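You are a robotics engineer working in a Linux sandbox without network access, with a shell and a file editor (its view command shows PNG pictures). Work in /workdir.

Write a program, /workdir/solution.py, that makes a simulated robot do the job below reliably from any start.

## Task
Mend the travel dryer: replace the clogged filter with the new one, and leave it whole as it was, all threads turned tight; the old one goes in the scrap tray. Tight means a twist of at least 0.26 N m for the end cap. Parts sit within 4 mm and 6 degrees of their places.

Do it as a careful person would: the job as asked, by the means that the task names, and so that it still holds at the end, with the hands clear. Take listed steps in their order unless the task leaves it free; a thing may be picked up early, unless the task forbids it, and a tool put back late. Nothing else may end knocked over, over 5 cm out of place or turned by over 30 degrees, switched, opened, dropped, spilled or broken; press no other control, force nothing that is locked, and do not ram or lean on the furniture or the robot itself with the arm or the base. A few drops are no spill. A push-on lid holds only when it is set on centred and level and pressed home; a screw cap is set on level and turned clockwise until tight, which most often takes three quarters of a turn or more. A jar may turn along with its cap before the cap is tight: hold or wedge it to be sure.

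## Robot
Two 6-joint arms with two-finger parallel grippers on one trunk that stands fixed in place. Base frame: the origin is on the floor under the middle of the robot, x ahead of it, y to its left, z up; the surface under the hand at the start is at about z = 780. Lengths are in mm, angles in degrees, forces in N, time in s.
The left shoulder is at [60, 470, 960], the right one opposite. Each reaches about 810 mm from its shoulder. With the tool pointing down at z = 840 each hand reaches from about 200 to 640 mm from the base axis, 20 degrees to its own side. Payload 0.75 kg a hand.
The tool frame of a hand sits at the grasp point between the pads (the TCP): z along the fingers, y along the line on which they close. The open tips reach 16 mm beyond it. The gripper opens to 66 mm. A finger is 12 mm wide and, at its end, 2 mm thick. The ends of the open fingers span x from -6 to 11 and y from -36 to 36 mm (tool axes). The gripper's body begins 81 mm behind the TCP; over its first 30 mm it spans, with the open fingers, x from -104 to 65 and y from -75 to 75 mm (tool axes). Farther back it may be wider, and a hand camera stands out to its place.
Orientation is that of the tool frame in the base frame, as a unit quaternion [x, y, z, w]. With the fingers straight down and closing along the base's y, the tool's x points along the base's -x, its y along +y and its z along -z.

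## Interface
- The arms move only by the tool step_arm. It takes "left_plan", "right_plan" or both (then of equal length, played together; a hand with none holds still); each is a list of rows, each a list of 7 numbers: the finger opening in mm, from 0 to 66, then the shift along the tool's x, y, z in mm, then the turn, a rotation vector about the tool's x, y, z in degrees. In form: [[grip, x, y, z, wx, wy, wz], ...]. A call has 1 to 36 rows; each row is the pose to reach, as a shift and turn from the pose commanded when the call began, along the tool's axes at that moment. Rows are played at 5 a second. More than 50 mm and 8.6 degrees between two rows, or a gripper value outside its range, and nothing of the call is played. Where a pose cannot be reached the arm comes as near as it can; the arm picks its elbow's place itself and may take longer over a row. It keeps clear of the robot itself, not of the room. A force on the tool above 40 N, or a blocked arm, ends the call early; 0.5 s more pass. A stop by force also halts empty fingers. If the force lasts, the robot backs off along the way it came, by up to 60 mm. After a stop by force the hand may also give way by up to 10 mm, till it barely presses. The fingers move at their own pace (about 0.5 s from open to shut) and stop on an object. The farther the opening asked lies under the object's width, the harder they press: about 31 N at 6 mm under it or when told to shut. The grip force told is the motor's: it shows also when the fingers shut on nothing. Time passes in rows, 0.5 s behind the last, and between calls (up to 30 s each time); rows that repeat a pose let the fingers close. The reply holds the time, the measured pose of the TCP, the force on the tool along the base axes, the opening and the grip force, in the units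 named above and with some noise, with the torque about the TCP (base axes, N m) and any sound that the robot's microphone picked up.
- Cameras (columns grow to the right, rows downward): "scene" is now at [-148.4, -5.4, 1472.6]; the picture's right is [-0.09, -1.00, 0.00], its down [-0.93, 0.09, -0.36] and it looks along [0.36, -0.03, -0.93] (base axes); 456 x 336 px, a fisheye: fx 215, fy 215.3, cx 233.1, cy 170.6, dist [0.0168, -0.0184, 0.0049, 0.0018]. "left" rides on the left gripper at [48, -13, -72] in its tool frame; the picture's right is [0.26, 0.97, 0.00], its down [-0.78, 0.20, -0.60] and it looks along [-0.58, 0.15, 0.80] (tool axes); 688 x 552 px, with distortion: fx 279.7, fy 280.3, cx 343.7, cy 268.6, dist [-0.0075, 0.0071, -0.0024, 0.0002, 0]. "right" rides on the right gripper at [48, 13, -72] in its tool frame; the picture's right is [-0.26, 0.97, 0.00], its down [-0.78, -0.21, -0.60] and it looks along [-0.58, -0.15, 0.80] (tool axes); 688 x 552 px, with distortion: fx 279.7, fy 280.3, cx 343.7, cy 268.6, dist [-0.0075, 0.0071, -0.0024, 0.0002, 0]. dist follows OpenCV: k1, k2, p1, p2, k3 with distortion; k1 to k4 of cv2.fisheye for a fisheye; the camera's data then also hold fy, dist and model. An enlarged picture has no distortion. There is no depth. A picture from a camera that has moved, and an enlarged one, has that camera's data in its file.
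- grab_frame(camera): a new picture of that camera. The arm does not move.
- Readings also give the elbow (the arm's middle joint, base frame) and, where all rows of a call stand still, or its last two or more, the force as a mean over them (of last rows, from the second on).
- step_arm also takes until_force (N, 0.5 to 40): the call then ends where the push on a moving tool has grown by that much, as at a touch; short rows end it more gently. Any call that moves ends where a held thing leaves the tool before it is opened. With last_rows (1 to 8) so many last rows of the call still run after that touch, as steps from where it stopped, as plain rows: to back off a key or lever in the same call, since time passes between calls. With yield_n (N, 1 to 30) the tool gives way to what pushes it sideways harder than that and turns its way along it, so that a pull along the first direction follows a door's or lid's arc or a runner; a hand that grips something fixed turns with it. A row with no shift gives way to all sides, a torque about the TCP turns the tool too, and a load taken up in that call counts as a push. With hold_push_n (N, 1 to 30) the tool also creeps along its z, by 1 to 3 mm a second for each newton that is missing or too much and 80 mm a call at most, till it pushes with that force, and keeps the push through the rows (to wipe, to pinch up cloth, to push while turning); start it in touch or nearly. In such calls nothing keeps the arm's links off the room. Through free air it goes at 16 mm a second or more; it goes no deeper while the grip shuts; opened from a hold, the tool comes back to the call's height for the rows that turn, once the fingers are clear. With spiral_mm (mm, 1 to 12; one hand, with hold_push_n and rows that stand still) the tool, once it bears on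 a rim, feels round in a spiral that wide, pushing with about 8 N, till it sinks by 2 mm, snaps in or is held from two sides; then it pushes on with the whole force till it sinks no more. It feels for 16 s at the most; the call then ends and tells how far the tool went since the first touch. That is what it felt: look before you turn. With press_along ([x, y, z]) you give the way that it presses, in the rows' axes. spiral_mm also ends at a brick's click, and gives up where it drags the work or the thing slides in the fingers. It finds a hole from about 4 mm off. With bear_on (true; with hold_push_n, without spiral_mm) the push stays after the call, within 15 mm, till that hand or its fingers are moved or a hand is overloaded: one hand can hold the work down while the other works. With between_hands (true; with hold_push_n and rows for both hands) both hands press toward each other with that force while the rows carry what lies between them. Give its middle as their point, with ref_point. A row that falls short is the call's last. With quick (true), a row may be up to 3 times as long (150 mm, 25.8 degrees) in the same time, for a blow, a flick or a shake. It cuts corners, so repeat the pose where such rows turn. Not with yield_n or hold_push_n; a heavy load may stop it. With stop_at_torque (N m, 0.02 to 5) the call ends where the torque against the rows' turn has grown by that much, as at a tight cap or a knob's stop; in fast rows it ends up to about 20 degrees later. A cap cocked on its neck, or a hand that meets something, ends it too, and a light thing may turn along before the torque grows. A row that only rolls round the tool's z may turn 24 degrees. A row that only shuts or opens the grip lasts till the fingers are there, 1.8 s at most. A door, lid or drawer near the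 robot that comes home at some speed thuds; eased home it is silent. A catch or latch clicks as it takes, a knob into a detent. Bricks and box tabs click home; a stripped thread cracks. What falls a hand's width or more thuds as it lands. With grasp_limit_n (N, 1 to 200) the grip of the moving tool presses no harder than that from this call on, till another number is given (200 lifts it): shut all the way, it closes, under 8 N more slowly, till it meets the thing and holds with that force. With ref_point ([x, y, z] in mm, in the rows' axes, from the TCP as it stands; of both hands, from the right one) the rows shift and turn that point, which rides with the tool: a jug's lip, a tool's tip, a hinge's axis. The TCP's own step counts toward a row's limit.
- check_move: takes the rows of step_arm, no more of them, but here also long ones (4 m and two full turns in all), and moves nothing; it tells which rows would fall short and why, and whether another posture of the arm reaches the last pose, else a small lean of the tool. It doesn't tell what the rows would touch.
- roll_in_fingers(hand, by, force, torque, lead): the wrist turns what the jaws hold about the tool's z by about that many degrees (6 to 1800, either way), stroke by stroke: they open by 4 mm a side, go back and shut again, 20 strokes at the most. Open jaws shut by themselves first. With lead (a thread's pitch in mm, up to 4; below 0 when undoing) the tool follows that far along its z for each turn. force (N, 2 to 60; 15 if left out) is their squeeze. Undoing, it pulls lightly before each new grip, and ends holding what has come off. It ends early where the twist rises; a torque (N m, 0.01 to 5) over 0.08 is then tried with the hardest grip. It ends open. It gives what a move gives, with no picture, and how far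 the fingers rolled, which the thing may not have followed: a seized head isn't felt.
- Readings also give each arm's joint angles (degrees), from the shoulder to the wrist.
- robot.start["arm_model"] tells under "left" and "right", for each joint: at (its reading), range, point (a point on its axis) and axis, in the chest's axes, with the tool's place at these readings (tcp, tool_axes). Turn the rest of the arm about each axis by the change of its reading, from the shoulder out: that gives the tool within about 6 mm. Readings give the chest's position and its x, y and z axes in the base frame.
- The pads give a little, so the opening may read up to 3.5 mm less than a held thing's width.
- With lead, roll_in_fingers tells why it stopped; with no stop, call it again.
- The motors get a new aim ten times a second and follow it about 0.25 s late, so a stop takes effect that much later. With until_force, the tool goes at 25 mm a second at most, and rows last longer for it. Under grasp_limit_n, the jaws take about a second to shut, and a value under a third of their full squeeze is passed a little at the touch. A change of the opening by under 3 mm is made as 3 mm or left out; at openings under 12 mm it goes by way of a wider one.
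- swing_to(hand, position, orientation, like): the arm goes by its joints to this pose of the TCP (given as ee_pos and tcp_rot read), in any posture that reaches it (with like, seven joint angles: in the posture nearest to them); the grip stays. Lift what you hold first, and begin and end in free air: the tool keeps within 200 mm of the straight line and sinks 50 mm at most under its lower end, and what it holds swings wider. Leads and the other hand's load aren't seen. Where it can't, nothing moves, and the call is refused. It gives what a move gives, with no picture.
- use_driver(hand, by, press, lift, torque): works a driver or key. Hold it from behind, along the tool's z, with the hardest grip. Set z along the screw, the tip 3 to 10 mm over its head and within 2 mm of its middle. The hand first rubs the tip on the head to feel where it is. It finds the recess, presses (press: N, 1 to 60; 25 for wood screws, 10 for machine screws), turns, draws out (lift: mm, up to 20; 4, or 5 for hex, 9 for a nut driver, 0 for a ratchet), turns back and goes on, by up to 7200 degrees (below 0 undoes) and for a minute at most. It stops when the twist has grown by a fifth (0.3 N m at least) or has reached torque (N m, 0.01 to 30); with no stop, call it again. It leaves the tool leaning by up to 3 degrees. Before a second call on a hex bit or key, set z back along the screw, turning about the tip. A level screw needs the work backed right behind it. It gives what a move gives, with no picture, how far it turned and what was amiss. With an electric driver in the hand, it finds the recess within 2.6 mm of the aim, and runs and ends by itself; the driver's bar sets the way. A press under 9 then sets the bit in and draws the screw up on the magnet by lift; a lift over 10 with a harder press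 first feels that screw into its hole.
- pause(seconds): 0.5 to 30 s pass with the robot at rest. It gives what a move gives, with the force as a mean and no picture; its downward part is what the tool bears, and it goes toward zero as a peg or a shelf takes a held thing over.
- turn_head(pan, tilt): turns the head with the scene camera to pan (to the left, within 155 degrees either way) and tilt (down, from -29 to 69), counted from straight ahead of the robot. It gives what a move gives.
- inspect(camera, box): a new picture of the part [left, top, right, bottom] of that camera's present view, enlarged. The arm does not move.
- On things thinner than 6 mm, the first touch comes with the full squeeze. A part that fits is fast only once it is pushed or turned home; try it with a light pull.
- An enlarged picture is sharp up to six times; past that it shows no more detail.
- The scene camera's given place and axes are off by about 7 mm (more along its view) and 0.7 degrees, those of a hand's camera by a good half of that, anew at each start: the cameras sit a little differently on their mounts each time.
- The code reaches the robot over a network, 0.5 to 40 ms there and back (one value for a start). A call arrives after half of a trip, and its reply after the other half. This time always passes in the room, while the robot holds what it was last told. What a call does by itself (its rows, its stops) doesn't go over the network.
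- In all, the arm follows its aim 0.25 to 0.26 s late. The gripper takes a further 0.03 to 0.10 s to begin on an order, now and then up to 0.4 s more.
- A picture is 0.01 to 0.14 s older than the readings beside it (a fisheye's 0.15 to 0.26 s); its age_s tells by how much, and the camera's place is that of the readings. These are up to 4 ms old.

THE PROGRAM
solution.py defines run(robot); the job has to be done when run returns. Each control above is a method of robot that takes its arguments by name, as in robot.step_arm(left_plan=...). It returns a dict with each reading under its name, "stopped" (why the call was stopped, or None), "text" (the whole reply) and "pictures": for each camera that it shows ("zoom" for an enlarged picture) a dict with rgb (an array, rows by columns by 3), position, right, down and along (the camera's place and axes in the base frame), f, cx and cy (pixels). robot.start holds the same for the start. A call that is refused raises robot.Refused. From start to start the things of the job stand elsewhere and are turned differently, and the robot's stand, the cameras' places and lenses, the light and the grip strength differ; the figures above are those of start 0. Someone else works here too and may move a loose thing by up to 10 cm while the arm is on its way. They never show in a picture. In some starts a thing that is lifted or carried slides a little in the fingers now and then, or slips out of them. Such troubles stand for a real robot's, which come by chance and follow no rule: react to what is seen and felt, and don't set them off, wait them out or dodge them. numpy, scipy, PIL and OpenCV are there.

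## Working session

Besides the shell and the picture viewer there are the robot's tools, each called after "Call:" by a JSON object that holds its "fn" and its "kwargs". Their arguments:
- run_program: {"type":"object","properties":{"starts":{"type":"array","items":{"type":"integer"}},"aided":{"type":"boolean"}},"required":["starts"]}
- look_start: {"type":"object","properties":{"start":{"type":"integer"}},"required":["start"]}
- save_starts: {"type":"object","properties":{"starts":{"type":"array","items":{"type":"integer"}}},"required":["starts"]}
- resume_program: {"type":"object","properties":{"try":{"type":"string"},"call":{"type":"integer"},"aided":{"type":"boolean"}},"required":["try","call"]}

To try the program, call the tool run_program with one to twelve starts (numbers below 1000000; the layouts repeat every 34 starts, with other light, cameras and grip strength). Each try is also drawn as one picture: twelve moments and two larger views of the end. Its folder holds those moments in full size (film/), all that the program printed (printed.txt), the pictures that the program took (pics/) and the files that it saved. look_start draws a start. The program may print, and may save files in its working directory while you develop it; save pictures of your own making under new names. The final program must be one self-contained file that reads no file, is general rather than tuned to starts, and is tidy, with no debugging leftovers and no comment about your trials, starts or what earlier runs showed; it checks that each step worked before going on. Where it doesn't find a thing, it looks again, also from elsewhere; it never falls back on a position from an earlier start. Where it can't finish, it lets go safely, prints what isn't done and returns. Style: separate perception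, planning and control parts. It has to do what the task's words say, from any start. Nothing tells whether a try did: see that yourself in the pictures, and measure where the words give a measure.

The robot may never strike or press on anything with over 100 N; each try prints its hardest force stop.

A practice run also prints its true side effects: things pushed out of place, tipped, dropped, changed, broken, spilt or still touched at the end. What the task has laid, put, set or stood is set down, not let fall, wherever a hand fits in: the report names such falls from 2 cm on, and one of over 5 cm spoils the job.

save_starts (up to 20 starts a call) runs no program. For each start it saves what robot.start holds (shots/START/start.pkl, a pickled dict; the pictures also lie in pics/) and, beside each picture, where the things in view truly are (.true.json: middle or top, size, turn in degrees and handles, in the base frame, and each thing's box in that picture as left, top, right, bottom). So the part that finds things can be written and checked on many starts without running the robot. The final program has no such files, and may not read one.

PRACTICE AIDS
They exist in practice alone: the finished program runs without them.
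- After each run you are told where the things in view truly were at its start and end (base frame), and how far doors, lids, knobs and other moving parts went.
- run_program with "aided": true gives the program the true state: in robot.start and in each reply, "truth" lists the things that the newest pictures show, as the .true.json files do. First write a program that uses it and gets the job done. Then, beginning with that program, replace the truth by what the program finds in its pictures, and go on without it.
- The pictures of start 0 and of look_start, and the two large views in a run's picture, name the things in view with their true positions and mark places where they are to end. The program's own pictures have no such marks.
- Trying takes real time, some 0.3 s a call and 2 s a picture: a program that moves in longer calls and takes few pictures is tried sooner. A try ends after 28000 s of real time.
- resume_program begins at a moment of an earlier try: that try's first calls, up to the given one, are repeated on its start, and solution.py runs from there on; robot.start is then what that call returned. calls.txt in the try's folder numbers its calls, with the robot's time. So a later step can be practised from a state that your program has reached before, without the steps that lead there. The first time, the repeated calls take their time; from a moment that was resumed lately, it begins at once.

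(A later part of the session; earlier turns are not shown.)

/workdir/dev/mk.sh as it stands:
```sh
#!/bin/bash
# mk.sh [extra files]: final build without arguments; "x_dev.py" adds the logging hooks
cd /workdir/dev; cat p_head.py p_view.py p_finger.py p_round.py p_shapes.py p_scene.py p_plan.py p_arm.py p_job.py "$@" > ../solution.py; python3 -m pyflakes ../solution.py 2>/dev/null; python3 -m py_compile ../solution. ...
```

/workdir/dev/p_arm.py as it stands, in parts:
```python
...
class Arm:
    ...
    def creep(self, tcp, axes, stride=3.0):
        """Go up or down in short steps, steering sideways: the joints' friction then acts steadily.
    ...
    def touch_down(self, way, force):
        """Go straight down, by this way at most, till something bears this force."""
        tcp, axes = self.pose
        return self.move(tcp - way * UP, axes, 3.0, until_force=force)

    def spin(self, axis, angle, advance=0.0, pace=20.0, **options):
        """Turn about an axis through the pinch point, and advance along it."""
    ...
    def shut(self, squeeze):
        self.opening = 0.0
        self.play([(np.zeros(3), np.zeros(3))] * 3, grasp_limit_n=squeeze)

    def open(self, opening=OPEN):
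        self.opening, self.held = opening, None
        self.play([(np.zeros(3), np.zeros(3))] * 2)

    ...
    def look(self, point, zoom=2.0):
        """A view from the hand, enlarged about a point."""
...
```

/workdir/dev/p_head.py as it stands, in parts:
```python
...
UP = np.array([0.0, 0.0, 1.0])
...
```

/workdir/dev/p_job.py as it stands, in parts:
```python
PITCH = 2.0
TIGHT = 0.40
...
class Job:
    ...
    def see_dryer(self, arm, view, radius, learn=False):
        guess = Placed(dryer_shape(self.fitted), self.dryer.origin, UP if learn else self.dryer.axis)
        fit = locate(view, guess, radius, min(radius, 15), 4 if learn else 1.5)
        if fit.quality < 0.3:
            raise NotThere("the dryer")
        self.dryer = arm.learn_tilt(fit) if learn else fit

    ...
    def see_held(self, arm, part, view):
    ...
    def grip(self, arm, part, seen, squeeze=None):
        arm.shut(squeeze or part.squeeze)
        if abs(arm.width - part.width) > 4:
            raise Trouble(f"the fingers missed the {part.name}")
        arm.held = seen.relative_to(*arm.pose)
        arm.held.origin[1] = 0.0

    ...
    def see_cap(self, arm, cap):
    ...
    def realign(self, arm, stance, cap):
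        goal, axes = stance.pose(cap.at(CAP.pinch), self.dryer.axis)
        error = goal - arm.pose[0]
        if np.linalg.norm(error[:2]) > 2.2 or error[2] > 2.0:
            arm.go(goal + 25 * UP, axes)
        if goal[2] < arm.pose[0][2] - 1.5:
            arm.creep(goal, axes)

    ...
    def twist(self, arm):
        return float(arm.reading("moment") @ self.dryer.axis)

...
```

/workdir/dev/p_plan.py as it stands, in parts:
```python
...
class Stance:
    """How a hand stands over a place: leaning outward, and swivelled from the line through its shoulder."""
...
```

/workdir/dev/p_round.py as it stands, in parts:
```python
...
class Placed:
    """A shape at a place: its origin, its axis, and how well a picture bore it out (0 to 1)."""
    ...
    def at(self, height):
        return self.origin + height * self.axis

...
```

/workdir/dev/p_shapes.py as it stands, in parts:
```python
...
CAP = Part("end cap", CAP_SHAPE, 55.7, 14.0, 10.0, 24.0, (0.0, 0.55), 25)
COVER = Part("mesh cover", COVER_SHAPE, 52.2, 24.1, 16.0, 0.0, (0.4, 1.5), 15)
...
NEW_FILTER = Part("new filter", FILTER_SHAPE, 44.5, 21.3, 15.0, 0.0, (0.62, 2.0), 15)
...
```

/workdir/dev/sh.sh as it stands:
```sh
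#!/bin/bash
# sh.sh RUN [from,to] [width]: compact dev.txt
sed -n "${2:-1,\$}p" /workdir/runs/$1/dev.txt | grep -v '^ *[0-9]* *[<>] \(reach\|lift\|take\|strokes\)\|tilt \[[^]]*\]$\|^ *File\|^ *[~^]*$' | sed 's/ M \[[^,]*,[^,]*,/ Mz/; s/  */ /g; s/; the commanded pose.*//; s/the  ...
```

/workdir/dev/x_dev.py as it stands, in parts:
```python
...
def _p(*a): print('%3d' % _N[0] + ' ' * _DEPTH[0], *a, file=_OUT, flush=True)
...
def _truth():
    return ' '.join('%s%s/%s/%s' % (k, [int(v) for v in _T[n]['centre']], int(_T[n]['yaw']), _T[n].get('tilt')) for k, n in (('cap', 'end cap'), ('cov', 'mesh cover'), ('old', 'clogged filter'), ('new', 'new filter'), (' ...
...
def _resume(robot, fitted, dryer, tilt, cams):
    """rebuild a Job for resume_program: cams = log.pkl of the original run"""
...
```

```bash
cd /workdir
dev/sh.sh 015_start2 | tail -60
```

```text
219 creep True err [ 0.2 -0.5 -0.5] 0.4 l t270 [300.4 473.5 825.9] F [0.0, 0.5, 2.8] Mz -0.02] w 65.8 0.1 sw-91
220 #35 see_part q0.74 [300.4 469.9 780.7] d [-0.8 -0.3 0.8] tilt [-1.1 -1.2] tool [12.8 -1.2 43.4] [ 0.3 19.9]
225 creep True err [-0.2 -1.1 0.8] 0.4 l t275 [299.7 472.4 805.9] F [0.3, 0.7, 3.0] Mz -0.04] w 65.8 0.0 sw-91
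226 shut 15.0 l t277 [299. 471.9 804.5] F [0.6, 0.4, 1.5] Mz -0.04] w 52.4 12.7 sw-91 cap[286,348,788]/-147/0 cov[
228 #36 see_held q0.81 [291.9 468. 811.4] d [-0.1 0.3 0.6] tilt [-1.7 -0.1] tool [ 6.8 -0.1 22.2] [ 0.1 19.9]
228 > put_on left mesh cover 20
230 spin -90.2 l t283 [ 293.6 470.2 1037.6] F [0.5, -0.4, -3.2] Mz 0.04] w 52.4 12.9 sw0 
233 #37 see_held q0.76 [ 319.4 75.5 1004. ] d [-0. 0.1 -0.2] tilt [-1.1 -0.6] tool [ 7. -0.1 22.3] [ 0.1 20.1]
233 #37 see_dryer q0.56 [320.1 77.6 917.9] d [ 0. -0.9 -1.1] tilt [-0.7 -0.3] tool [ 39.6 1.5 102.1] [ 0.2 20.6]
239 creep True err [ 0.2 0.9 -0.7] 0.2 l t293 [319.3 80.2 986.1] F [1.2, -1.7, 1.2] Mz -0.02] w 52.4 12.2 sw0
240 #38 see_held q0.84 [320. 79. 962.9] d [-0. -0.1 0.2] tilt [-0.7 -0.3] tool [ 6.9 -0.1 22.2] [ 0.2 20. ]
240 #38 see_dryer q0.52 [320. 78.7 919. ] d [-0.1 1.1 1.1] tilt [-0.6 -0.3] tool [22.3 -0.4 63.4] [ 0.2 20. ]
243 creep True err [-1. 0.9 0.8] 0.5 l t297 [318. 81.2 975.4] F [-1.1, 2.6, -0.4] Mz 0.04] w 52.4 12.9 sw0
251 creep True err [-0.4 0.7 -1.7] 0.2 l t304 [318.8 80.6 943.4] F [-0.2, 0.7, 1.2] Mz -0.04] w 52.4 12.1 sw-0
252 ! stopped in row 4 (left hand): touch
252 touch_down 25.0 4.0 l t306 [319.9 79.1 940.4] F [0.2, 0.9, 1.2] Mz 0.02] w 52.4 12.4 sw0 
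253 #39 see_held q0.68 [320.7 77.8 917.4] d [ 0. -0. 0.1] tilt [-0.8 -0.4] tool [ 6.8 -0.1 22.1] [ 0.2 20. ]
253 #39 see_dryer q0.65 [319.7 79.3 917.9] d [-0.3 0.7 -1. ] tilt [-0.7 -0.4] tool [ 8.3 -0.1 20.9] [ 0.2 20.1]
253 < put_on -0.6053998039813976 cap[286,348,788]/-147/0 cov[315,73,932]/-80/0 old[324,-219,795]/-103/0 new[315,73,931]/-89/0 dry[323,14,872]/-82/0
256 #40 see_dryer q0.54 [320.2 78.5 918.4] d [ 0.5 -0.8 0.4] tilt [-0.8 -0.4] tool [18.9 -0.4 59.6] [ 0.1 18. ]
256 #40 see_part q0.71 [321.2 77.2 917.1] d [ 1. -1.3 -1.2] tilt [-0.7 -0.4] tool [17.7 -0.3 61.4] [ 0.1 18. ]
256 < fit cap[286,348,788]/-147/0 cov[315,73,932]/-80/0 old[324,-219,795]/-103/0 new[315,73,931]/-89/0 dry[323,14,872]/-82/0
256 > screw_on
260 #41 see_part q0.70 [286.5 351.1 781.3] d [ 1.2 -0.3 0.3] tilt [-0.6 -0.7] tool [-32.6 -1.1 83.5] [ 0.2 -0.7]
265 creep True err [-0.1 -0.7 0.5] 0.5 l t320 [285.9 350.9 822.7] F [0.2, -0.1, 2.1] Mz -0.01] w 66.0 0.1 sw0
266 #42 see_part q0.72 [285.5 351.2 781. ] d [-1. 0.1 -0.3] tilt [-0.5 -0.3] tool [ 1.5 0.2 41.7] [0.2 0.9]
272 creep True err [-0.7 0.3 0.2] 0.3 l t326 [284.7 351.7 800.2] F [0.1, 0.5, 2.0] Mz 0.02] w 66.0 0.1 sw0
273 shut 12.0 l t328 [283.8 351.4 799.1] F [0.7, 0.6, 0.3] Mz 0.04] w 56.4 9.4 sw0 cap[285,347,788]/-147/0 cov[
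275 #43 see_held q0.72 [280.7 352.9 809.8] d [-0.4 0.3 0.2] tilt [0.1 0.3] tool [-1. 0.1 18. ] [-0.2 -0.4]
275 > put_on left end cap 0
279 #44 see_held q0.72 [ 321. 78. 1003.2] d [-0.2 -0.2 0. ] tilt [-1.1 -0.5] tool [-1. -0.2 18. ] [-0.1 -0.4]
279 #44 see_dryer q0.48 [320.9 77.6 923. ] d [ 0.7 -1. 4.6] tilt [-0.3 -0. ] tool [-0.3 -0.1 98.1] [-0.1 0.5]
283 creep True err [-1.4 0.4 0.2] 0.6 l t339 [319.1 79.1 986.6] F [0.8, -1.8, 1.1] Mz -0.01] w 56.4 9.3 sw-0
284 #45 see_held q0.68 [319.5 78.3 968.7] d [0.2 0.1 0. ] tilt [-0. 0.3] tool [-1.1 0.1 17.9] [-0.1 -0.5]
284 #45 see_dryer q0.45 [320.5 78.4 923.1] d [-0.4 0.8 0.2] tilt [-0.2 -0.1] tool [-2. 1.2 63.4] [-0.4 -0.9]
288 creep True err [-0.5 -0.1 -0.5] 0.2 l t344 [319.3 79.2 973.1] F [1.7, -2.8, 1.3] Mz -0.03] w 56.4 10.0 sw0
289 ! stopped in row 4 (left hand): touch
289 touch_down 25.0 4.0 l t345 [319.9 79.7 968.3] F [-1.5, 1.9, -1.8] Mz -0.01] w 56.4 9.4 sw0 
290 #46 see_held q0.69 [320.2 79.1 950.6] d [-0.4 0.3 0.2] tilt [-0.5 -0.3] tool [-0.7 -0.1 17.7] [ 0.2 -0.7]
290 #46 see_dryer q0.52 [320.5 78.7 920.8] d [ 0. 0.3 -2.4] tilt [-0.7 -0.6] tool [-1.2 -0.2 47.5] [ 0.1 -0.9]
290 < put_on 29.801424633888228 cap[315,73,958]/-176/0 cov[315,73,932]/-80/0 old[324,-219,795]/-103/0 new[315,73,931]/-89/0 dry[323,13,872]/-83/0
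291 ! stopped in row 9 (left hand): the held thing left the tool
291 spin 150.0 l t348 [319.1 76.2 969.3] F [-1.0, 1.6, 0.1] Mz -0.02] w 46.6 10.0 sw149 
292 ! stopped in row 6 (left hand): the held thing left the tool
292 spin -300.0 -1.7 12.0 l t351 [308.4 70.7 971.3] F [-3.2, 3.3, 1.8] Mz 0.05] w 18.1 0.6 sw92 
294 spin -91.9 l t354 [297.1 63.6 975.6] F [-4.9, 1.1, 1.7] Mz 0.03] w 65.0 0.0 sw1 
295 #47 see_cap q0.17 [306.2 70.8 956.7] d [-2.7 0.1 3.1] tilt [-0.4 -0.3] tool [ 1.9 12. 18.6] [-1.5 0.6]
295 #47 see_dryer q0.09 [325.8 79.6 922.1] d [5.3 0.9 1.3] tilt [-1.3 -0.4] tool [-0. 34.2 52.6] [-1.2 -0.2]
295 RAISED screw_on NotThere('the dryer')
295 RAISED do NotThere('the dryer')
295 Traceback (most recent call last):
 try: _run(robot)
 Job(robot).do()
 try: r = fn(self, *a, **k)
 self.screw_on()
 try: r = fn(self, *a, **k)
 cap = self.see_cap(arm, cap)
 self.see_dryer(arm, view, 4)
 raise NotThere("the dryer")
<run_path>.NotThere: the dryer
```

View /workdir/start0/pics/000_scene.png

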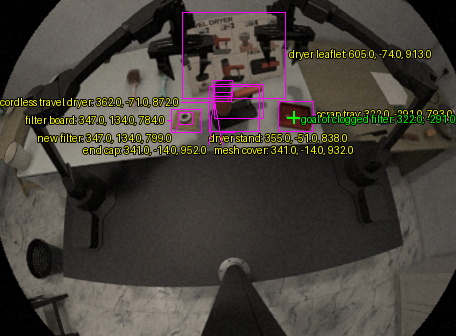

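```bash
cd /workdir/dev; cat > y2.py <<'E'
def _run(robot):
    j = _resume(robot, [NEW_FILTER, COVER, CAP], [320.5, 78.7, 920.8], [-.1, -2.2, 0], dict(left=([53.4, -9.8, -71.9], [.03, -.09, .11]), right=([51.1, 10.7, -71.2], [-.27, .1, -.2])))
    a = j.arms['left']; a.held = Placed(CAP.shape, [-.7, 0, 17.7], -UP)
    a.shut(25)
    wound = Stance('left', 0, 150)
    ang = 150
    for k in range(7):
        st = a.spin(j.dryer.axis, -ang, -PITCH * ang / 360, 12, stop_at_torque=0.15)
        cap = a.carried
        a.open()
        if st: break
        a.spin(j.dryer.axis, 150 - a.swivel); ang = 300
        cap = j.see_cap(a, cap); _p(_truth()[:60], (cap.origin - j.dryer.origin) @ j.dryer.axis)
        j.realign(a, wound, cap)
        j.grip(a, CAP, cap, 25)
    a.spin(j.dryer.axis, 30 - a.swivel)
    cap = j.see_cap(a, cap); _p(_truth(), (cap.origin - j.dryer.origin) @ j.dryer.axis)
    j.realign(a, Stance('left', 0, 30), cap)
    j.grip(a, CAP, cap, 40)
    for _ in range(20):
        a.spin(j.dryer.axis, -2)
        if j.twist(a) > TIGHT: break
    a.open()
    cap = j.see_cap(a, cap); _p(_truth(), (cap.origin - j.dryer.origin) @ j.dryer.axis)
    # breakaway
    j.grip(a, CAP, cap, 40)
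    for _ in range(10):
        a.spin(j.dryer.axis, 1)
    a.open()
    cap = j.see_cap(a, cap); _p(_truth(), (cap.origin - j.dryer.origin) @ j.dryer.axis)
E
./mk.sh x_dev.py y2.py
```

```text
(no output)
```

Call:
{"fn": "resume_program", "kwargs": {"try": "015_start2", "call": 290, "aided": true}}

```text
start 2: the program ran to its end; ended at 440 s after 67 calls; force stops 0; side effects: none; picture: runs/017_start2/film.png
truly, at the start (base frame, mm): dryer stand middle [321.0, 34.0, 838.0], turned -83.0 degrees; cordless travel dryer middle [323.0, 14.0, 872.0], turned -83.0 degrees; new filter middle [316.0, 223.0, 799.0], turned -76.0 degrees; mesh cover middle [316.0, 73.0, 932.0], turned -83.0 degrees; end cap middle [316.0, 73.0, 952.0], turned -83.0 degrees; scrap tray top [319.0, -218.0, 784.0], turned -89.0 degrees; scrap tray middle [319.0, -218.0, 793.0], turned -89.0 degrees; filter board middle [316.0, 223.0, 784.0], turned -76.0 degrees
truly, at the end (base frame, mm): dryer stand middle [320.0, 34.0, 838.0], turned -83.0 degrees; cordless travel dryer middle [323.0, 13.0, 872.0], turned -82.0 degrees; mesh cover middle [316.0, 72.0, 932.0], turned -80.0 degrees; end cap middle [315.0, 73.0, 952.0], turned -172.0 degrees; clogged filter middle [324.0, -219.0, 795.0], turned -103.0 degrees; scrap tray top [319.0, -218.0, 784.0], turned -89.0 degrees; filter board middle [316.0, 223.0, 784.0], turned -76.0 degrees; scrap tray middle [319.0, -218.0, 793.0], turned -89.0 degrees; dryer leaflet middle [669.0, 24.0, 913.0], turned -105.0 degrees; tail comb middle [245.0, -570.0, 759.0], turned -82.0 degrees; hairbrush middle [574.0, 340.0, 796.0], turned 1.0 degrees
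```

```bash
cd /workdir; dev/sh.sh 017_start2 1,200 200
```

```text
 1 shut 25.0 l t346 [319.6 80.2 968.5] F [-0.5, 2.7, -2.5] Mz -0.02] w 56.1 22.7 sw0 cap[315,74,958]/-176/0 cov[3
 2 spin -150.0 -0.8 12.0 l t350 [320.6 79.2 968. ] F [0.0, 2.1, -2.9] Mz 0.04] w 56.1 22.2 sw-149 
 4 spin 299.3 l t354 [318.5 78.8 967.7] F [0.1, -0.2, -0.1] Mz -0.02] w 66.0 0.0 sw149 
 5 #0 see_cap q0.67 [320.3 77.7 949.8] d [ 0.3 -1.9 -0.5] tilt [-0.7 -0.3] tool [ 1.3 -1.8 17.9] [0.6 1.1]
 5 #0 see_dryer q0.48 [320.2 77.2 921. ] d [-0.3 -1.5 0.2] tilt [ 0.1 -0.4] tool [ 2. -1.9 46.7] [0.7 0.2]
 5 cap[315,73,957]/35/0 cov[315,73,932]/-81/0 old[324,-219,795] 28.838990125988207
 6 shut 25.0 l t356 [318.7 79. 967.7] F [-0.3, 1.0, 0.7] Mz 0.0] w 56.1 22.1 sw149 cap[314,73,957]/35/1 cov[314
 7 spin -300.0 -1.7 12.0 l t362 [320.7 79.2 967. ] F [-0.9, 1.0, -0.1] Mz 0.03] w 56.1 23.1 sw-150 
 9 spin 300.3 l t367 [318.5 79.4 965.1] F [-1.7, 2.2, -0.7] Mz -0.01] w 66.0 0.1 sw150 
 10 #1 see_cap q0.65 [319.9 78.3 948.4] d [-2.2 -0.3 -0.7] tilt [-0.6 -0.2] tool [ 1.3 -1.4 16.7] [0.6 1.1]
 10 #1 see_dryer q0.49 [319.7 77.8 921.1] d [-0.5 0.6 0.2] tilt [ 0.3 -0.4] tool [ 2. -1.4 44. ] [0.9 0.2]
 10 cap[315,74,955]/97/0 cov[315,73,932]/-81/0 old[324,-219,795] 27.266586698816443
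 16 creep True err [-0.1 0.3 -0.6] 0.4 l t374 [319.7 78.6 966.8] F [2.8, -3.9, 1.1] Mz 0.0] w 66.0 0.1 sw150
 17 shut 25.0 l t375 [319.7 78.8 966.8] F [2.0, -2.8, 0.6] Mz 0.02] w 55.9 22.5 sw150 cap[315,74,955]/97/0 cov[315
 18 spin -300.0 -1.7 12.0 l t381 [320.2 78.4 965.7] F [3.1, -4.5, -0.5] Mz 0.05] w 55.8 22.7 sw-150 
 20 spin 299.7 l t386 [319.4 78.6 965.5] F [0.7, -2.2, -0.6] Mz -0.04] w 65.8 0.0 sw149 
 21 #2 see_cap q0.68 [321.3 78.1 946.4] d [ 0.3 -0.1 -0.9] tilt [-0.7 -0.3] tool [ 0.6 -1.6 19.1] [-0.6 0.8]
 21 #2 see_dryer q0.44 [321.4 77.1 918.8] d [ 1.8 -0.7 -2.3] tilt [1.2 0.2] tool [ 1.6 -1.3 46.7] [-1. -1.1]
 21 cap[316,74,954]/159/0 cov[316,73,932]/-81/0 old[324,-219,795 27.539205039175208
 22 shut 25.0 l t388 [319.1 78.7 965.6] F [1.5, -2.0, -0.3] Mz 0.05] w 55.8 23.4 sw150 cap[314,74,954]/159/1 cov[31
 23 spin -300.0 -1.7 12.0 l t394 [318.9 78.7 964.3] F [2.6, -3.2, -0.5] Mz 0.02] w 55.8 22.7 sw-150 
 25 spin 299.8 l t400 [318.5 78.8 964.5] F [1.5, -0.6, -0.9] Mz -0.05] w 65.8 0.1 sw149 
 26 #3 see_cap q0.68 [321.2 78.1 945. ] d [ 1.4 -0.2 -0.1] tilt [-0.7 -0.3] tool [ 0.7 -2.4 19.5] [-0.5 0.6]
 26 #3 see_dryer q0.43 [321.3 77.2 919.1] d [-0.1 0.1 0.2] tilt [1.1 0.2] tool [ 1.6 -2.2 45.5] [-0.9 -1.3]
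 26 cap[316,74,952]/-140/0 cov[317,73,932]/-81/0 old[324,-219,79 25.930012005937304
 35 creep True err [-0.3 -0.4 -2.6] 0.1 l t408 [320.8 77.7 961.4] F [0.4, -1.0, -0.7] Mz -0.02] w 65.8 0.1 sw150
 36 shut 25.0 l t410 [320.9 77.8 961.3] F [-2.4, 0.7, 3.4] Mz 0.03] w 55.8 23.3 sw150 cap[316,74,952]/-140/0 cov[3
 37 ! stopped in row 6 (left hand): the torque grew by the amount asked
 37 spin -300.0 -1.7 12.0 l t412 [321.1 77.7 961. ] F [-1.5, 2.0, -2.3] Mz -0.17] w 55.6 21.9 sw109 
 39 spin -80.6 l t414 [321.8 77.8 960.7] F [-0.1, 0.0, -0.4] Mz 0.04] w 65.5 0.0 sw30 
 40 #4 see_cap q0.70 [319.3 78.5 944.6] d [-1.8 0.5 -0.1] tilt [-0.3 -0.1] tool [ 2.4 -0.6 16.1] [ 1. -0.6]
 40 #4 see_dryer q0.52 [319.4 78.4 921. ] d [-1.9 1.2 1.9] tilt [-0.2 -0.3] tool [ 2.2 -1. 39.7] [ 0.9 -0.7]
 40 cap[315,73,952]/-176/0 cov[316,72,932]/-81/0 old[324,-219,795]/-103/0 dry[323,13,872]/-82/0 23.575922446250882
 47 creep True err [0.7 0.5 0.4] 0.3 l t421 [320. 79.1 964. ] F [1.5, -1.9, 0.9] Mz 0.02] w 65.5 0.1 sw30
 48 shut 40.0 l t423 [319.8 79. 964. ] F [0.0, -0.4, -0.8] Mz 0.01] w 55.9 32.8 sw30 cap[315,74,952]/-176/0 cov[3
 49 spin -2.0 l t424 [319.8 79. 964. ] F [1.5, -0.3, -0.1] Mz 0.2] w 55.9 32.8 sw29 
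 50 spin -2.0 l t425 [319.9 79. 964. ] F [-0.2, -1.2, 0.2] Mz 0.24] w 55.9 32.8 sw28 
 51 spin -2.0 l t426 [320.4 79.5 964.3] F [0.5, 0.2, 0.4] Mz 0.33] w 55.9 32.5 sw26 
 52 spin -2.0 l t426 [320.8 79.7 964.3] F [-0.5, 1.2, -0.1] Mz 0.46] w 55.9 33.1 sw25 
 54 #5 see_cap q0.71 [320.8 78.8 944.6] d [1.5 0.3 0. ] tilt [-0.2 -0.1] tool [-1. 0.9 19.7] [0.1 0.4]
 54 #5 see_dryer q0.52 [320.9 78.7 920.9] d [ 1.5 0.2 -0.1] tilt [-0.2 -0.3] tool [-0.9 0.8 43.5] [-0. 0.3]
 54 cap[316,73,952]/179/0 cov[317,73,932]/-82/0 old[324,-219,795]/-103/0 dry[323,13,872]/-84/0 23.74056579589757
 55 shut 40.0 l t429 [319.6 79.2 964.2] F [2.0, -1.8, 4.3] Mz 0.01] w 55.6 33.1 sw22 cap[316,73,952]/180/0 cov[31
 56 spin 1.0 l t430 [319.3 79. 964.3] F [0.1, 0.8, 0.7] Mz -0.1] w 55.6 33.4 sw22 
 57 spin 1.0 l t431 [319.1 79. 964.3] F [0.8, -1.6, 2.0] Mz -0.09] w 55.6 32.7 sw23 
 58 spin 1.0 l t432 [318.8 78.9 964.5] F [-1.5, 1.5, -0.2] Mz -0.2] w 55.6 33.0 sw24 
 59 spin 1.0 l t433 [318.5 78.7 964.5] F [1.1, -0.9, 3.7] Mz -0.37] w 55.6 32.9 sw24 
 60 spin 1.0 l t434 [318.4 78.7 964.5] F [0.9, 0.0, 1.7] Mz -0.39] w 55.6 33.0 sw24 
 61 spin 1.0 l t435 [318.4 78.7 964.5] F [0.4, 0.3, 0.7] Mz -0.28] w 55.6 33.2 sw26 
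 62 spin 1.0 l t436 [318.4 78.7 964.5] F [1.2, -1.4, 0.5] Mz -0.16] w 55.6 33.2 sw28 
 63 spin 1.0 l t437 [318.5 78.8 964.5] F [1.9, -1.6, 3.6] Mz -0.09] w 55.6 32.7 sw29 
 64 spin 1.0 l t438 [318.7 78.8 964.5] F [-0.7, 0.2, -0.6] Mz -0.01] w 55.6 32.9 sw31 
 65 spin 1.0 l t439 [318.7 78.8 964.4] F [0.4, -1.6, 2.6] Mz -0.09] w 55.6 33.5 sw31 
 67 #6 see_cap q0.70 [319.4 78.3 944.5] d [-1.4 -0.5 -0.1] tilt [-0.3 -0.1] tool [-0.7 0.7 19.7] [-0.1 0.6]
 67 #6 see_dryer q0.51 [319.5 78.2 920.7] d [-1.4 -0.5 -0.2] tilt [-0.3 -0.2] tool [-0.5 0.7 43.6] [-0.1 0.5]
 67 cap[315,73,952]/-172/0 cov[316,72,932]/-80/0 old[324,-219,795]/-103/0 dry[323,13,872]/-82/0 23.837550837094213
```

```bash
cd /workdir
dev/sh.sh 015_start2 1,75 190; dev/sh.sh 016_start2 1,30 190
```

```text
 0 > do
 0 > prepare
 0 > survey
 3 spin -60.4 r t5 [ 275.3 -85.3 1086.4] F [-2.2, -4.7, -2.7] Mz -0.02] w 66.0 0.1 sw-0 
 10 < survey 
 11 calib 0.98 [ 53.4 -9.8 -71.9]
 12 calib 1.00 [ 51.1 10.8 -71.2]
 15 #6 see_dryer q0.64 [318.6 81.9 919.7] d [-13.2 14.9 -0.3] tilt [1.6 0.9] tool [ -7.1 -1.7 107.7] [0.2 2.2]
 15 < prepare 
 15 > unscrew
 18 #7 see_dryer q0.66 [320.1 78.9 920.3] d [-0.1 -0. 0.3] tilt [0. 0.] tool [-32.3 -0.8 101.7] [-0.1 -0.8]
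 24 creep True err [-0.2 0.5 0.8] 0.1 l t25 [320. 79.4 986.1] F [0.4, -1.3, 0.9] Mz 0.04] w 66.0 0.1 sw-0
 25 #8 see_dryer q0.58 [320. 79.1 920.4] d [-0.2 0.2 0.1] tilt [ 0. -0.] tool [-0.2 -0.2 65.7] [0. 0.]
 25 #8 see_part q0.68 [319.9 79.2 944.6] d [-0.1 0.1 0.2] tilt [0.3 0.1] tool [-0.1 -0.2 41.5] [0.1 0.3]
 31 creep True err [ 0.4 -0.2 -0.2] 0.2 l t31 [320.4 79. 963.4] F [1.3, -0.4, 1.2] Mz -0.03] w 66.0 0.2 sw0
 32 spin -150.0 l t33 [320.4 79.3 961.3] F [0.1, -1.0, 1.2] Mz 0.04] w 66.0 0.0 sw-150 
 33 #9 see_cap q0.78 [321.4 78.6 944.8] d [ 1.4 -0.7 0.2] tilt [-0.2 -0.2] tool [ 1.3 0.3 16.5] [-0.3 0.7]
 33 #9 see_dryer q0.45 [321.1 78.6 920. ] d [ 1.1 -0.6 -0.5] tilt [-0.2 -0. ] tool [ 1.3 0.5 41.3] [-0.3 0.5]
 39 creep True err [ 0.8 0.7 -1.1] 0.1 l t39 [322.1 79.4 962.7] F [2.4, -4.4, 1.4] Mz 0.04] w 66.0 0.1 sw-150
 40 shut 25.0 l t41 [321.9 79.4 962.5] F [3.2, -4.1, 2.0] Mz 0.0] w 55.9 22.8 sw-150 cap[316,74,952]/-83/0 cov[31
 41 spin 300.0 1.7 l t45 [320.2 78.9 964.1] F [-0.7, 0.1, -5.2] Mz -0.03] w 55.9 22.4 sw150 
 43 spin -300.0 l t51 [320.5 79.3 964.6] F [-0.1, -0.9, -0.7] Mz 0.0] w 65.8 0.0 sw-150 
 44 #10 see_cap q0.75 [321.7 78.8 946.1] d [0.3 0.2 1.3] tilt [-0.3 -0.2] tool [ 1.2 -0.1 18.5] [-0.1 0.1]
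 44 #10 see_dryer q0.46 [321.5 78.8 919.9] d [ 0.4 0.2 -0. ] tilt [-0.2 0. ] tool [ 1. 0. 44.7] [-0.2 -0.1]
 45 shut 25.0 l t53 [320.5 79.1 964.9] F [0.5, 1.3, 0.5] Mz 0.01] w 55.9 22.6 sw-150 cap[316,74,953]/-144/0 cov[3
 46 spin 300.0 1.7 l t57 [320.5 79.4 966.2] F [1.5, -3.2, 0.0] Mz -0.06] w 55.9 22.4 sw149 
 48 spin -300.0 l t62 [320.7 79.8 966.9] F [0.7, -1.2, 1.1] Mz 0.05] w 66.0 0.1 sw-150 
 49 #11 see_cap q0.74 [321.2 78.8 947.9] d [-0.5 -0. 1.8] tilt [-0.3 -0.2] tool [ 0.8 0.7 19. ] [-0. -0.]
 49 #11 see_dryer q0.46 [321. 78.7 920. ] d [-0.5 -0. 0.1] tilt [-0.2 -0. ] tool [ 0.5 0.7 46.9] [-0.1 -0.2]
 50 shut 25.0 l t64 [320.8 79.8 967. ] F [-0.1, 1.3, -0.3] Mz 0.0] w 56.1 22.6 sw-150 cap[316,74,955]/155/0 cov[31
 51 spin 300.0 1.7 l t68 [320.2 79.5 968.2] F [-0.8, 1.6, -3.2] Mz -0.08] w 56.1 22.6 sw150 
 53 spin -300.0 l t74 [320.1 79.3 968.9] F [-1.7, 0.7, -0.2] Mz 0.03] w 66.0 0.1 sw-150 
 54 #12 see_cap q0.77 [321.2 79.2 949.6] d [-0. 0.4 1.7] tilt [-0.3 -0.1] tool [ 0.8 -0.5 19.3] [ 0.1 -0.3]
 54 #12 see_dryer q0.46 [321. 79.1 920.2] d [0. 0.4 0.2] tilt [-0.2 0.1] tool [ 0.5 -0.5 48.7] [ 0.1 -0.5]
 55 shut 25.0 l t76 [320.3 79.3 969. ] F [-0.1, 0.1, 0.4] Mz 0.0] w 56.1 22.6 sw-150 cap[315,74,957]/95/0 cov[315
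 56 spin 300.0 1.7 l t79 [320.1 79.8 970.2] F [1.8, -3.5, -0.5] Mz 0.0] w 56.1 22.5 sw150 
 58 spin -300.0 l t84 [320.4 78.6 972.1] F [-0.2, -1.9, 0.3] Mz -0.01] w 66.0 0.0 sw-150 
 59 #13 see_cap q0.77 [320.9 78.9 950.6] d [-0.2 -0.3 1. ] tilt [-0.2 -0.2] tool [ 0.2 -0.6 21.5] [ 0.4 -0.3]
 59 #13 see_dryer q0.47 [320.6 78.4 920.3] d [-0.4 -0.7 0.1] tilt [-0.1 0. ] tool [-0.2 -0.3 51.8] [ 0.3 -0.5]
 63 creep True err [-0.5 0.6 -2.5] 0.2 l t89 [320.4 79.5 967.1] F [-1.0, 2.9, -0.3] Mz 0.03] w 66.0 0.2 sw-150
 64 shut 25.0 l t90 [319.5 79.8 966.3] F [-0.2, 0.1, 2.2] Mz 0.0] w 56.1 22.3 sw-150 cap[315,74,958]/34/0 cov[315
 65 spin 300.0 1.7 l t94 [320.1 80.1 967.2] F [-1.4, 2.8, -1.6] Mz -0.01] w 56.1 22.9 sw150 
 72 creep True err [-0.2 0.3 0.7] 0.5 l t101 [319.9 80.4 981.4] F [-0.2, 0.7, -2.4] Mz -0.02] w 56.1 22.7 sw150
 74 #14 see_held q0.63 [319.4 79.2 999.7] d [-0.3 -0. 0.1] tilt [0.1 1.1] tool [ 1.8 0.3 15.6] [-0.4 0.8]
 74 > parking left 0 end cap
 74 < parking [288.5 352. 780. ] 
 74 > set_down left end cap 0 [288.5 352. 780. ]
 75 spin 149.6 l t104 [ 319. 80. 1017.] F [0.6, -0.1, -0.9] Mz 0.03] w 56.1 22.5 sw0 
 78 #15 see_held q0.72 [292.5 351.1 825.3] d [-0.1 -0.4 -0.2] tilt [-0.8 -0.8] tool [ 1.8 -0.1 15.9] [-0.2 0.7]
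 80 ! stopped in row 8 (left hand): touch
 80 touch_down 50.0 4.0 l t113 [286.7 351. 797. ] F [0.2, -0.5, 0.4] Mz 0.04] w 56.1 22.3 sw0 
 84 #16 see_part q0.72 [285.3 351.5 781. ] d [ 0.2 -0.2 -0.2] tilt [-0.2 0.3] tool [-4.2 -0. 61.1] [ 0.1 -0.4]
 84 < set_down cap[286,348,788]/-147/0 cov[315,74,932]/-82/0 new[316,223,799]/-76/0 dry[323,14,872]/-82/0
 84 < unscrew 
 84 > parking left 20 mesh cover
 84 < parking [298.5 472. 780. ] 
 88 #17 see_dryer q0.54 [319.5 79.3 917.5] d [-1.1 0.8 -2.8] tilt [0.6 0.4] tool [35.5 -3.4 86.7] [ 0.3 21.4]
 93 creep True err [-1.2 -0.1 -2.2] 0.3 l t128 [317.3 80.7 961.7] F [0.0, -1.3, 0.7] Mz -0.02] w 66.0 0.0 sw-0
 94 #18 see_dryer q0.56 [319.5 79.7 917.8] d [-0.8 1.4 0.4] tilt [-0.6 -0.3] tool [13.1 1.3 41.9] [ 0. 19.5]
 94 #18 see_part q0.64 [320. 78.7 917.1] d [ 0.5 -1. -0.7] tilt [-0.7 -0.4] tool [12.3 1.2 43. ] [-0. 19.3]
100 creep True err [ 1.2 0.7 -1. ] 0.4 l t134 [319.4 82.2 940.5] F [0.1, 0.0, 1.2] Mz 0.01] w 66.0 0.0 sw-0
101 shut 15.0 l t136 [319.4 82.3 940.2] F [-1.0, 2.7, 1.9] Mz 0.03] w 52.5 13.0 sw-1 cap[286,348,788]/-147/0 cov[
 1 spin 19.0 l t346 [317.9 78.2 968.2] F [0.4, 0.4, -0.2] Mz -0.21] w 55.6 10.0 sw18 
 2 #0 see_held q0.70 [318. 78.1 950.6] d [-0.4 0.3 0.1] tilt [-0. -0.8] tool [-0.2 -0. 17.6] [-0.4 -1.1]
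 2 cap[313,73,958]/-173/1 cov[313,72,932]/-79/1 new[313,72,931]/-88/1 dry[323,13,872]/-82/1
 3 spin 19.0 l t348 [317. 77.8 968.4] F [0.8, 0.3, -0.3] Mz -0.31] w 56.4 12.3 sw36 
 4 #1 see_held q0.73 [316.3 78.2 951.1] d [-0.8 0.4 0.3] tilt [ 0. -1.3] tool [ 0.7 0.1 17.3] [-0.4 -1.7]
 4 cap[312,73,958]/-173/1 cov[312,72,932]/-79/1 new[312,72,931]/-87/1 dry[323,13,872]/-81/1
 5 spin 19.0 l t349 [316.1 77.4 968.4] F [-0.8, -0.2, -1.9] Mz -0.29] w 55.8 10.3 sw55 
 6 #2 see_held q0.72 [315.8 77.5 951.3] d [ 0.5 -0.1 0.2] tilt [ 0.1 -1.5] tool [ 0.2 -0. 17.1] [ 0.1 -2.1]
 6 cap[311,72,958]/-173/2 cov[311,72,933]/-79/2 new[311,72,931]/-87/2 dry[323,13,872]/-81/2
 7 spin 19.0 l t350 [315.1 76.8 968.1] F [0.6, -1.5, 0.3] Mz -0.26] w 55.9 10.7 sw75 
 8 #3 see_held q0.74 [313.4 76.3 951.3] d [-1.3 -0.5 0.3] tilt [ 0.5 -2.4] tool [ 1.6 -0.1 16.8] [ 0.6 -3. ]
 8 cap[309,71,959]/-172/3 cov[309,71,933]/-78/3 new[309,72,932]/-86/3 dry[323,13,872]/-80/3
 9 spin 19.0 l t351 [316.1 77.9 968.4] F [-0.9, 1.3, -1.4] Mz -0.31] w 56.4 12.0 sw93 
 10 #4 see_held q0.76 [312.5 75.4 951.7] d [-2.2 -1.6 0.2] tilt [ 0.6 -2.8] tool [ 4.3 -0.1 16.7] [ 1.7 -2.8]
 10 cap[308,71,959]/-172/3 cov[308,71,933]/-77/3 new[309,71,932]/-86/3 dry[323,13,872]/-80/3
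 11 spin 19.0 l t352 [318.7 80.4 968.2] F [0.0, 1.6, 4.0] Mz -0.35] w 55.5 9.8 sw112 
 12 #5 see_held q0.71 [313.8 73.1 952.8] d [-2.4 -3.9 1.3] tilt [ 1. -2.5] tool [ 8.8 -0.3 15.4] [ 2.3 -2.1]
 12 cap[309,69,960]/-172/3 cov[308,69,934]/-77/3 new[309,69,933]/-86/3 dry[323,12,873]/-80/3
 13 spin 19.0 l t353 [318.4 81.3 968.4] F [-0.1, 2.3, 0.2] Mz -0.15] w 55.4 9.0 sw132 
 14 #6 see_held q0.73 [315.9 70.3 955. ] d [-0.4 -2.6 2.1] tilt [ 1.7 -1.6] tool [11.4 -0.6 13.3] [ 2.1 -1.5]
 14 cap[310,66,962]/-172/3 cov[309,67,936]/-78/3 new[310,67,935]/-86/3 dry[323,10,873]/-80/3
 15 spin 19.0 l t354 [316.6 79.7 968.2] F [-1.7, 3.0, 2.5] Mz -0.42] w 55.6 11.2 sw150 
 16 #7 see_held q0.72 [316.6 70.4 954.8] d [-1. 1.9 0. ] tilt [ 1.8 -1.2] tool [ 9.5 0.3 13.3] [ 1.9 -0.9]
 16 cap[311,66,962]/-172/3 cov[310,67,936]/-78/3 new[311,67,935]/-86/3 dry[323,10,873]/-80/3
```

```bash
cd /workdir/dev; cat > y3.py <<'E'
def _run(robot):
    j = _resume(robot, [NEW_FILTER, COVER], [320.5, 78.7, 920.8], [-.1, -2.2, 0], dict(left=([53.4, -9.8, -71.9], [.03, -.09, .11]), right=([51.1, 10.7, -71.2], [-.27, .1, -.2])))
    a = j.arms['left']; a.held = Placed(CAP.shape, [-.7, 0, 17.7], -UP)
    a.shut(25)
    def lift_test():
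        tcp, axes = a.pose
        for h in (4, 8):
            a.creep(tcp + h * UP, axes)
            v = a.look(j.dryer.at(15), 1.7); j.see_held(a, CAP, v); j.see_dryer(a, v, 10); _p(_truth())
        a.creep(tcp + 1 * UP, axes); a.touch_down(15, 4)
        v = a.look(j.dryer.at(15), 1.7); j.see_held(a, CAP, v); j.see_dryer(a, v, 10); _p(_truth())
    lift_test()
    a.spin(UP, -100, -.5, 9, stop_at_torque=.15)
    lift_test()
    a.spin(UP, 160, .9, 9, stop_at_torque=.2)
    lift_test()
E
./mk.sh x_dev.py y3.py
```

```text
(no output)
```

Call:
{"fn": "resume_program", "kwargs": {"try": "015_start2", "call": 290, "aided": true}}

```text
start 2: the program ran to its end; ended at 383 s after 38 calls; force stops 0; side effects: td cap is still touched; picture: runs/018_start2/film.png
truly, at the start (base frame, mm): dryer stand middle [321.0, 34.0, 838.0], turned -83.0 degrees; cordless travel dryer middle [323.0, 14.0, 872.0], turned -83.0 degrees; new filter middle [316.0, 223.0, 799.0], turned -76.0 degrees; mesh cover middle [316.0, 73.0, 932.0], turned -83.0 degrees; end cap middle [316.0, 73.0, 952.0], turned -83.0 degrees; scrap tray top [319.0, -218.0, 784.0], turned -89.0 degrees; scrap tray middle [319.0, -218.0, 793.0], turned -89.0 degrees; filter board middle [316.0, 223.0, 784.0], turned -76.0 degrees
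truly, at the end (base frame, mm): dryer stand middle [321.0, 34.0, 838.0], turned -83.0 degrees; cordless travel dryer middle [323.0, 14.0, 872.0], turned -83.0 degrees; mesh cover middle [316.0, 74.0, 932.0], turned -81.0 degrees; end cap middle [316.0, 74.0, 958.0], turned -114.0 degrees; clogged filter middle [324.0, -219.0, 795.0], turned -103.0 degrees; scrap tray top [319.0, -218.0, 784.0], turned -89.0 degrees; filter board middle [316.0, 223.0, 784.0], turned -76.0 degrees; scrap tray middle [319.0, -218.0, 793.0], turned -89.0 degrees; dryer leaflet middle [669.0, 24.0, 913.0], turned -105.0 degrees; tail comb middle [245.0, -570.0, 759.0], turned -82.0 degrees; hairbrush middle [574.0, 340.0, 796.0], turned 1.0 degrees
```

```bash
cd /workdir; dev/sh.sh 018_start2 1,200 150 | grep -v see_held
```

```text
 1 shut 25.0 l t346 [319.6 80.2 968.5] F [-0.5, 2.7, -2.5] Mz -0.02] w 56.1 22.7 sw0 cap[315,74,958]/-176/0 cov[3
 4 creep True err [-0.4 -0.4 -0.5] 0.4 l t349 [319.2 79.8 972. ] F [-1.7, 1.8, -2.5] Mz 0.01] w 56.1 22.5 sw0
 5 #0 see_dryer q0.52 [320. 79.2 921.2] d [-0.5 0.5 0.4] tilt [-0.2 -0.4] tool [-1.7 0.4 50.8] [-0.3 -1.2]
 5 cap[315,74,962]/-176/1 cov[315,73,932]/-80/0 old[324,-219,795]/-103/0 dry[323,14,872]/-82/0
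 6 creep True err [-0.2 -0.9 -0.7] 0.3 l t350 [319.4 79.3 975.8] F [-1.4, 2.3, -1.3] Mz -0.02] w 56.1 22.3 sw0
 7 #1 see_dryer q0.51 [319.8 78.9 922.7] d [-0.2 -0.2 1.5] tilt [ 0. -0.5] tool [-1.1 0.2 53.1] [-0.5 -0.9]
 7 cap[315,73,965]/-176/1 cov[315,73,932]/-80/0 old[324,-219,795]/-103/0 dry[323,14,872]/-82/0
 9 creep True err [-0.1 0. 0.5] 0.2 l t353 [319.5 80.2 970. ] F [3.3, -4.7, 0.2] Mz 0.06] w 56.1 22.2 sw0
 10 ! stopped in row 3 (left hand): touch
 10 touch_down 15.0 4.0 l t354 [319.7 80.3 968.2] F [-0.5, 0.3, -0.6] Mz 0.0] w 56.1 22.6 sw0 
 11 #2 see_dryer q0.52 [320. 79.5 921. ] d [ 0.2 0.5 -1.7] tilt [-0.3 -0.3] tool [-1.1 -0.2 47.2] [-0.1 -0.8]
 11 cap[315,74,958]/-176/0 cov[315,73,932]/-80/0 old[324,-219,795]/-103/0 dry[323,14,872]/-82/0
 12 spin -100.0 -0.5 9.0 l t358 [322.5 80.4 968. ] F [2.3, -2.1, -1.3] Mz 0.05] w 56.1 22.8 sw-99 
 15 creep True err [-1.2 0.7 -0.5] 0.7 l t361 [321.3 81.1 971.5] F [0.9, -1.5, -4.9] Mz 0.04] w 56.1 22.4 sw-99
 16 #3 see_dryer q0.52 [320.8 80.1 924.1] d [0.9 0.7 3.2] tilt [-1.2 -0.7] tool [-0.9 1.2 47.3] [-1.9 0.1]
 16 cap[315,76,960]/85/1 cov[315,75,935]/-81/1 old[324,-219,795]/-103/0 dry[322,15,875]/-83/1
 18 creep True err [-0.3 0.3 -0.3] 0.7 l t363 [322.2 80.7 975.7] F [0.3, -0.7, -3.4] Mz 0.02] w 56.1 22.8 sw-100
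 19 #4 see_dryer q0.51 [321.7 79.8 928.3] d [ 0.9 -0.3 4.2] tilt [-1.1 -0.6] tool [-0.9 0.9 47.4] [-1.7 -0.1]
 19 cap[316,75,965]/85/1 cov[315,74,939]/-81/1 old[324,-219,795]/-103/0 dry[323,14,880]/-83/1
 23 creep True err [ 0.4 0.2 -0.2] 0.3 l t367 [322.9 80.6 968.8] F [0.7, -2.3, 0.8] Mz 0.0] w 56.1 22.5 sw-99
 24 ! stopped in row 2 (left hand): touch
 24 touch_down 15.0 4.0 l t368 [322.3 79.3 968.2] F [-0.8, 0.0, 0.7] Mz 0.0] w 56.1 22.0 sw-99 
 25 #5 see_dryer q0.51 [321.6 78.6 920.8] d [-0.1 -1.3 -7.5] tilt [-0.7 -0.3] tool [-1.4 0. 47.3] [-0.4 -0.6]
 25 cap[316,74,957]/86/0 cov[316,73,932]/-81/0 old[324,-219,795]/-103/0 dry[323,13,872]/-83/0
 26 spin 160.0 0.9 9.0 l t373 [320.2 79.3 969.1] F [-2.0, 0.4, -0.4] Mz 0.02] w 56.1 22.6 sw61 
 29 creep True err [-0.3 0.6 -0.2] 0.2 l t376 [319.9 79.9 972.9] F [-1.9, 2.9, -2.1] Mz 0.03] w 56.1 22.7 sw61
 30 #6 see_dryer q0.51 [320.2 77.7 921.8] d [-1.4 -0.9 0.9] tilt [-0.1 -0.1] tool [ 0.1 -2.2 51.1] [0.1 0.1]
 30 cap[317,75,962]/-114/0 cov[316,73,932]/-81/0 old[324,-219,795]/-103/0 dry[323,13,872]/-83/0
 32 creep True err [ 1.1 0.9 -0.7] 0.3 l t378 [321.3 80.2 976.4] F [-1.5, 0.3, -1.7] Mz 0.0] w 56.1 22.3 sw61
 33 #7 see_dryer q0.52 [320.5 77.8 921.6] d [ 0.3 0.1 -0.2] tilt [ 0. -0.] tool [ 0.9 -2.2 54.8] [-0.2 -0.1]
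 33 cap[318,75,965]/-114/0 cov[316,73,932]/-81/0 old[324,-219,795]/-103/0 dry[323,13,872]/-83/0
 36 creep True err [-1. -0.6 0. ] 0.3 l t382 [319.2 78.7 970.1] F [2.8, -4.4, 0.8] Mz 0.01] w 56.1 21.8 sw62
 37 ! stopped in row 3 (left hand): touch
 37 touch_down 15.0 4.0 l t383 [319.2 79.2 968.5] F [0.9, -1.1, 0.2] Mz -0.01] w 56.1 22.4 sw61 
 38 #8 see_dryer q0.44 [319.9 78.5 922.5] d [-0.6 0.7 1. ] tilt [ 0.1 -0.3] tool [-0.1 -0.5 46. ] [-0.4 0.3]
 38 cap[316,74,958]/-114/0 cov[316,74,932]/-81/0 old[324,-219,795]/-103/0 dry[323,14,872]/-83/0
```

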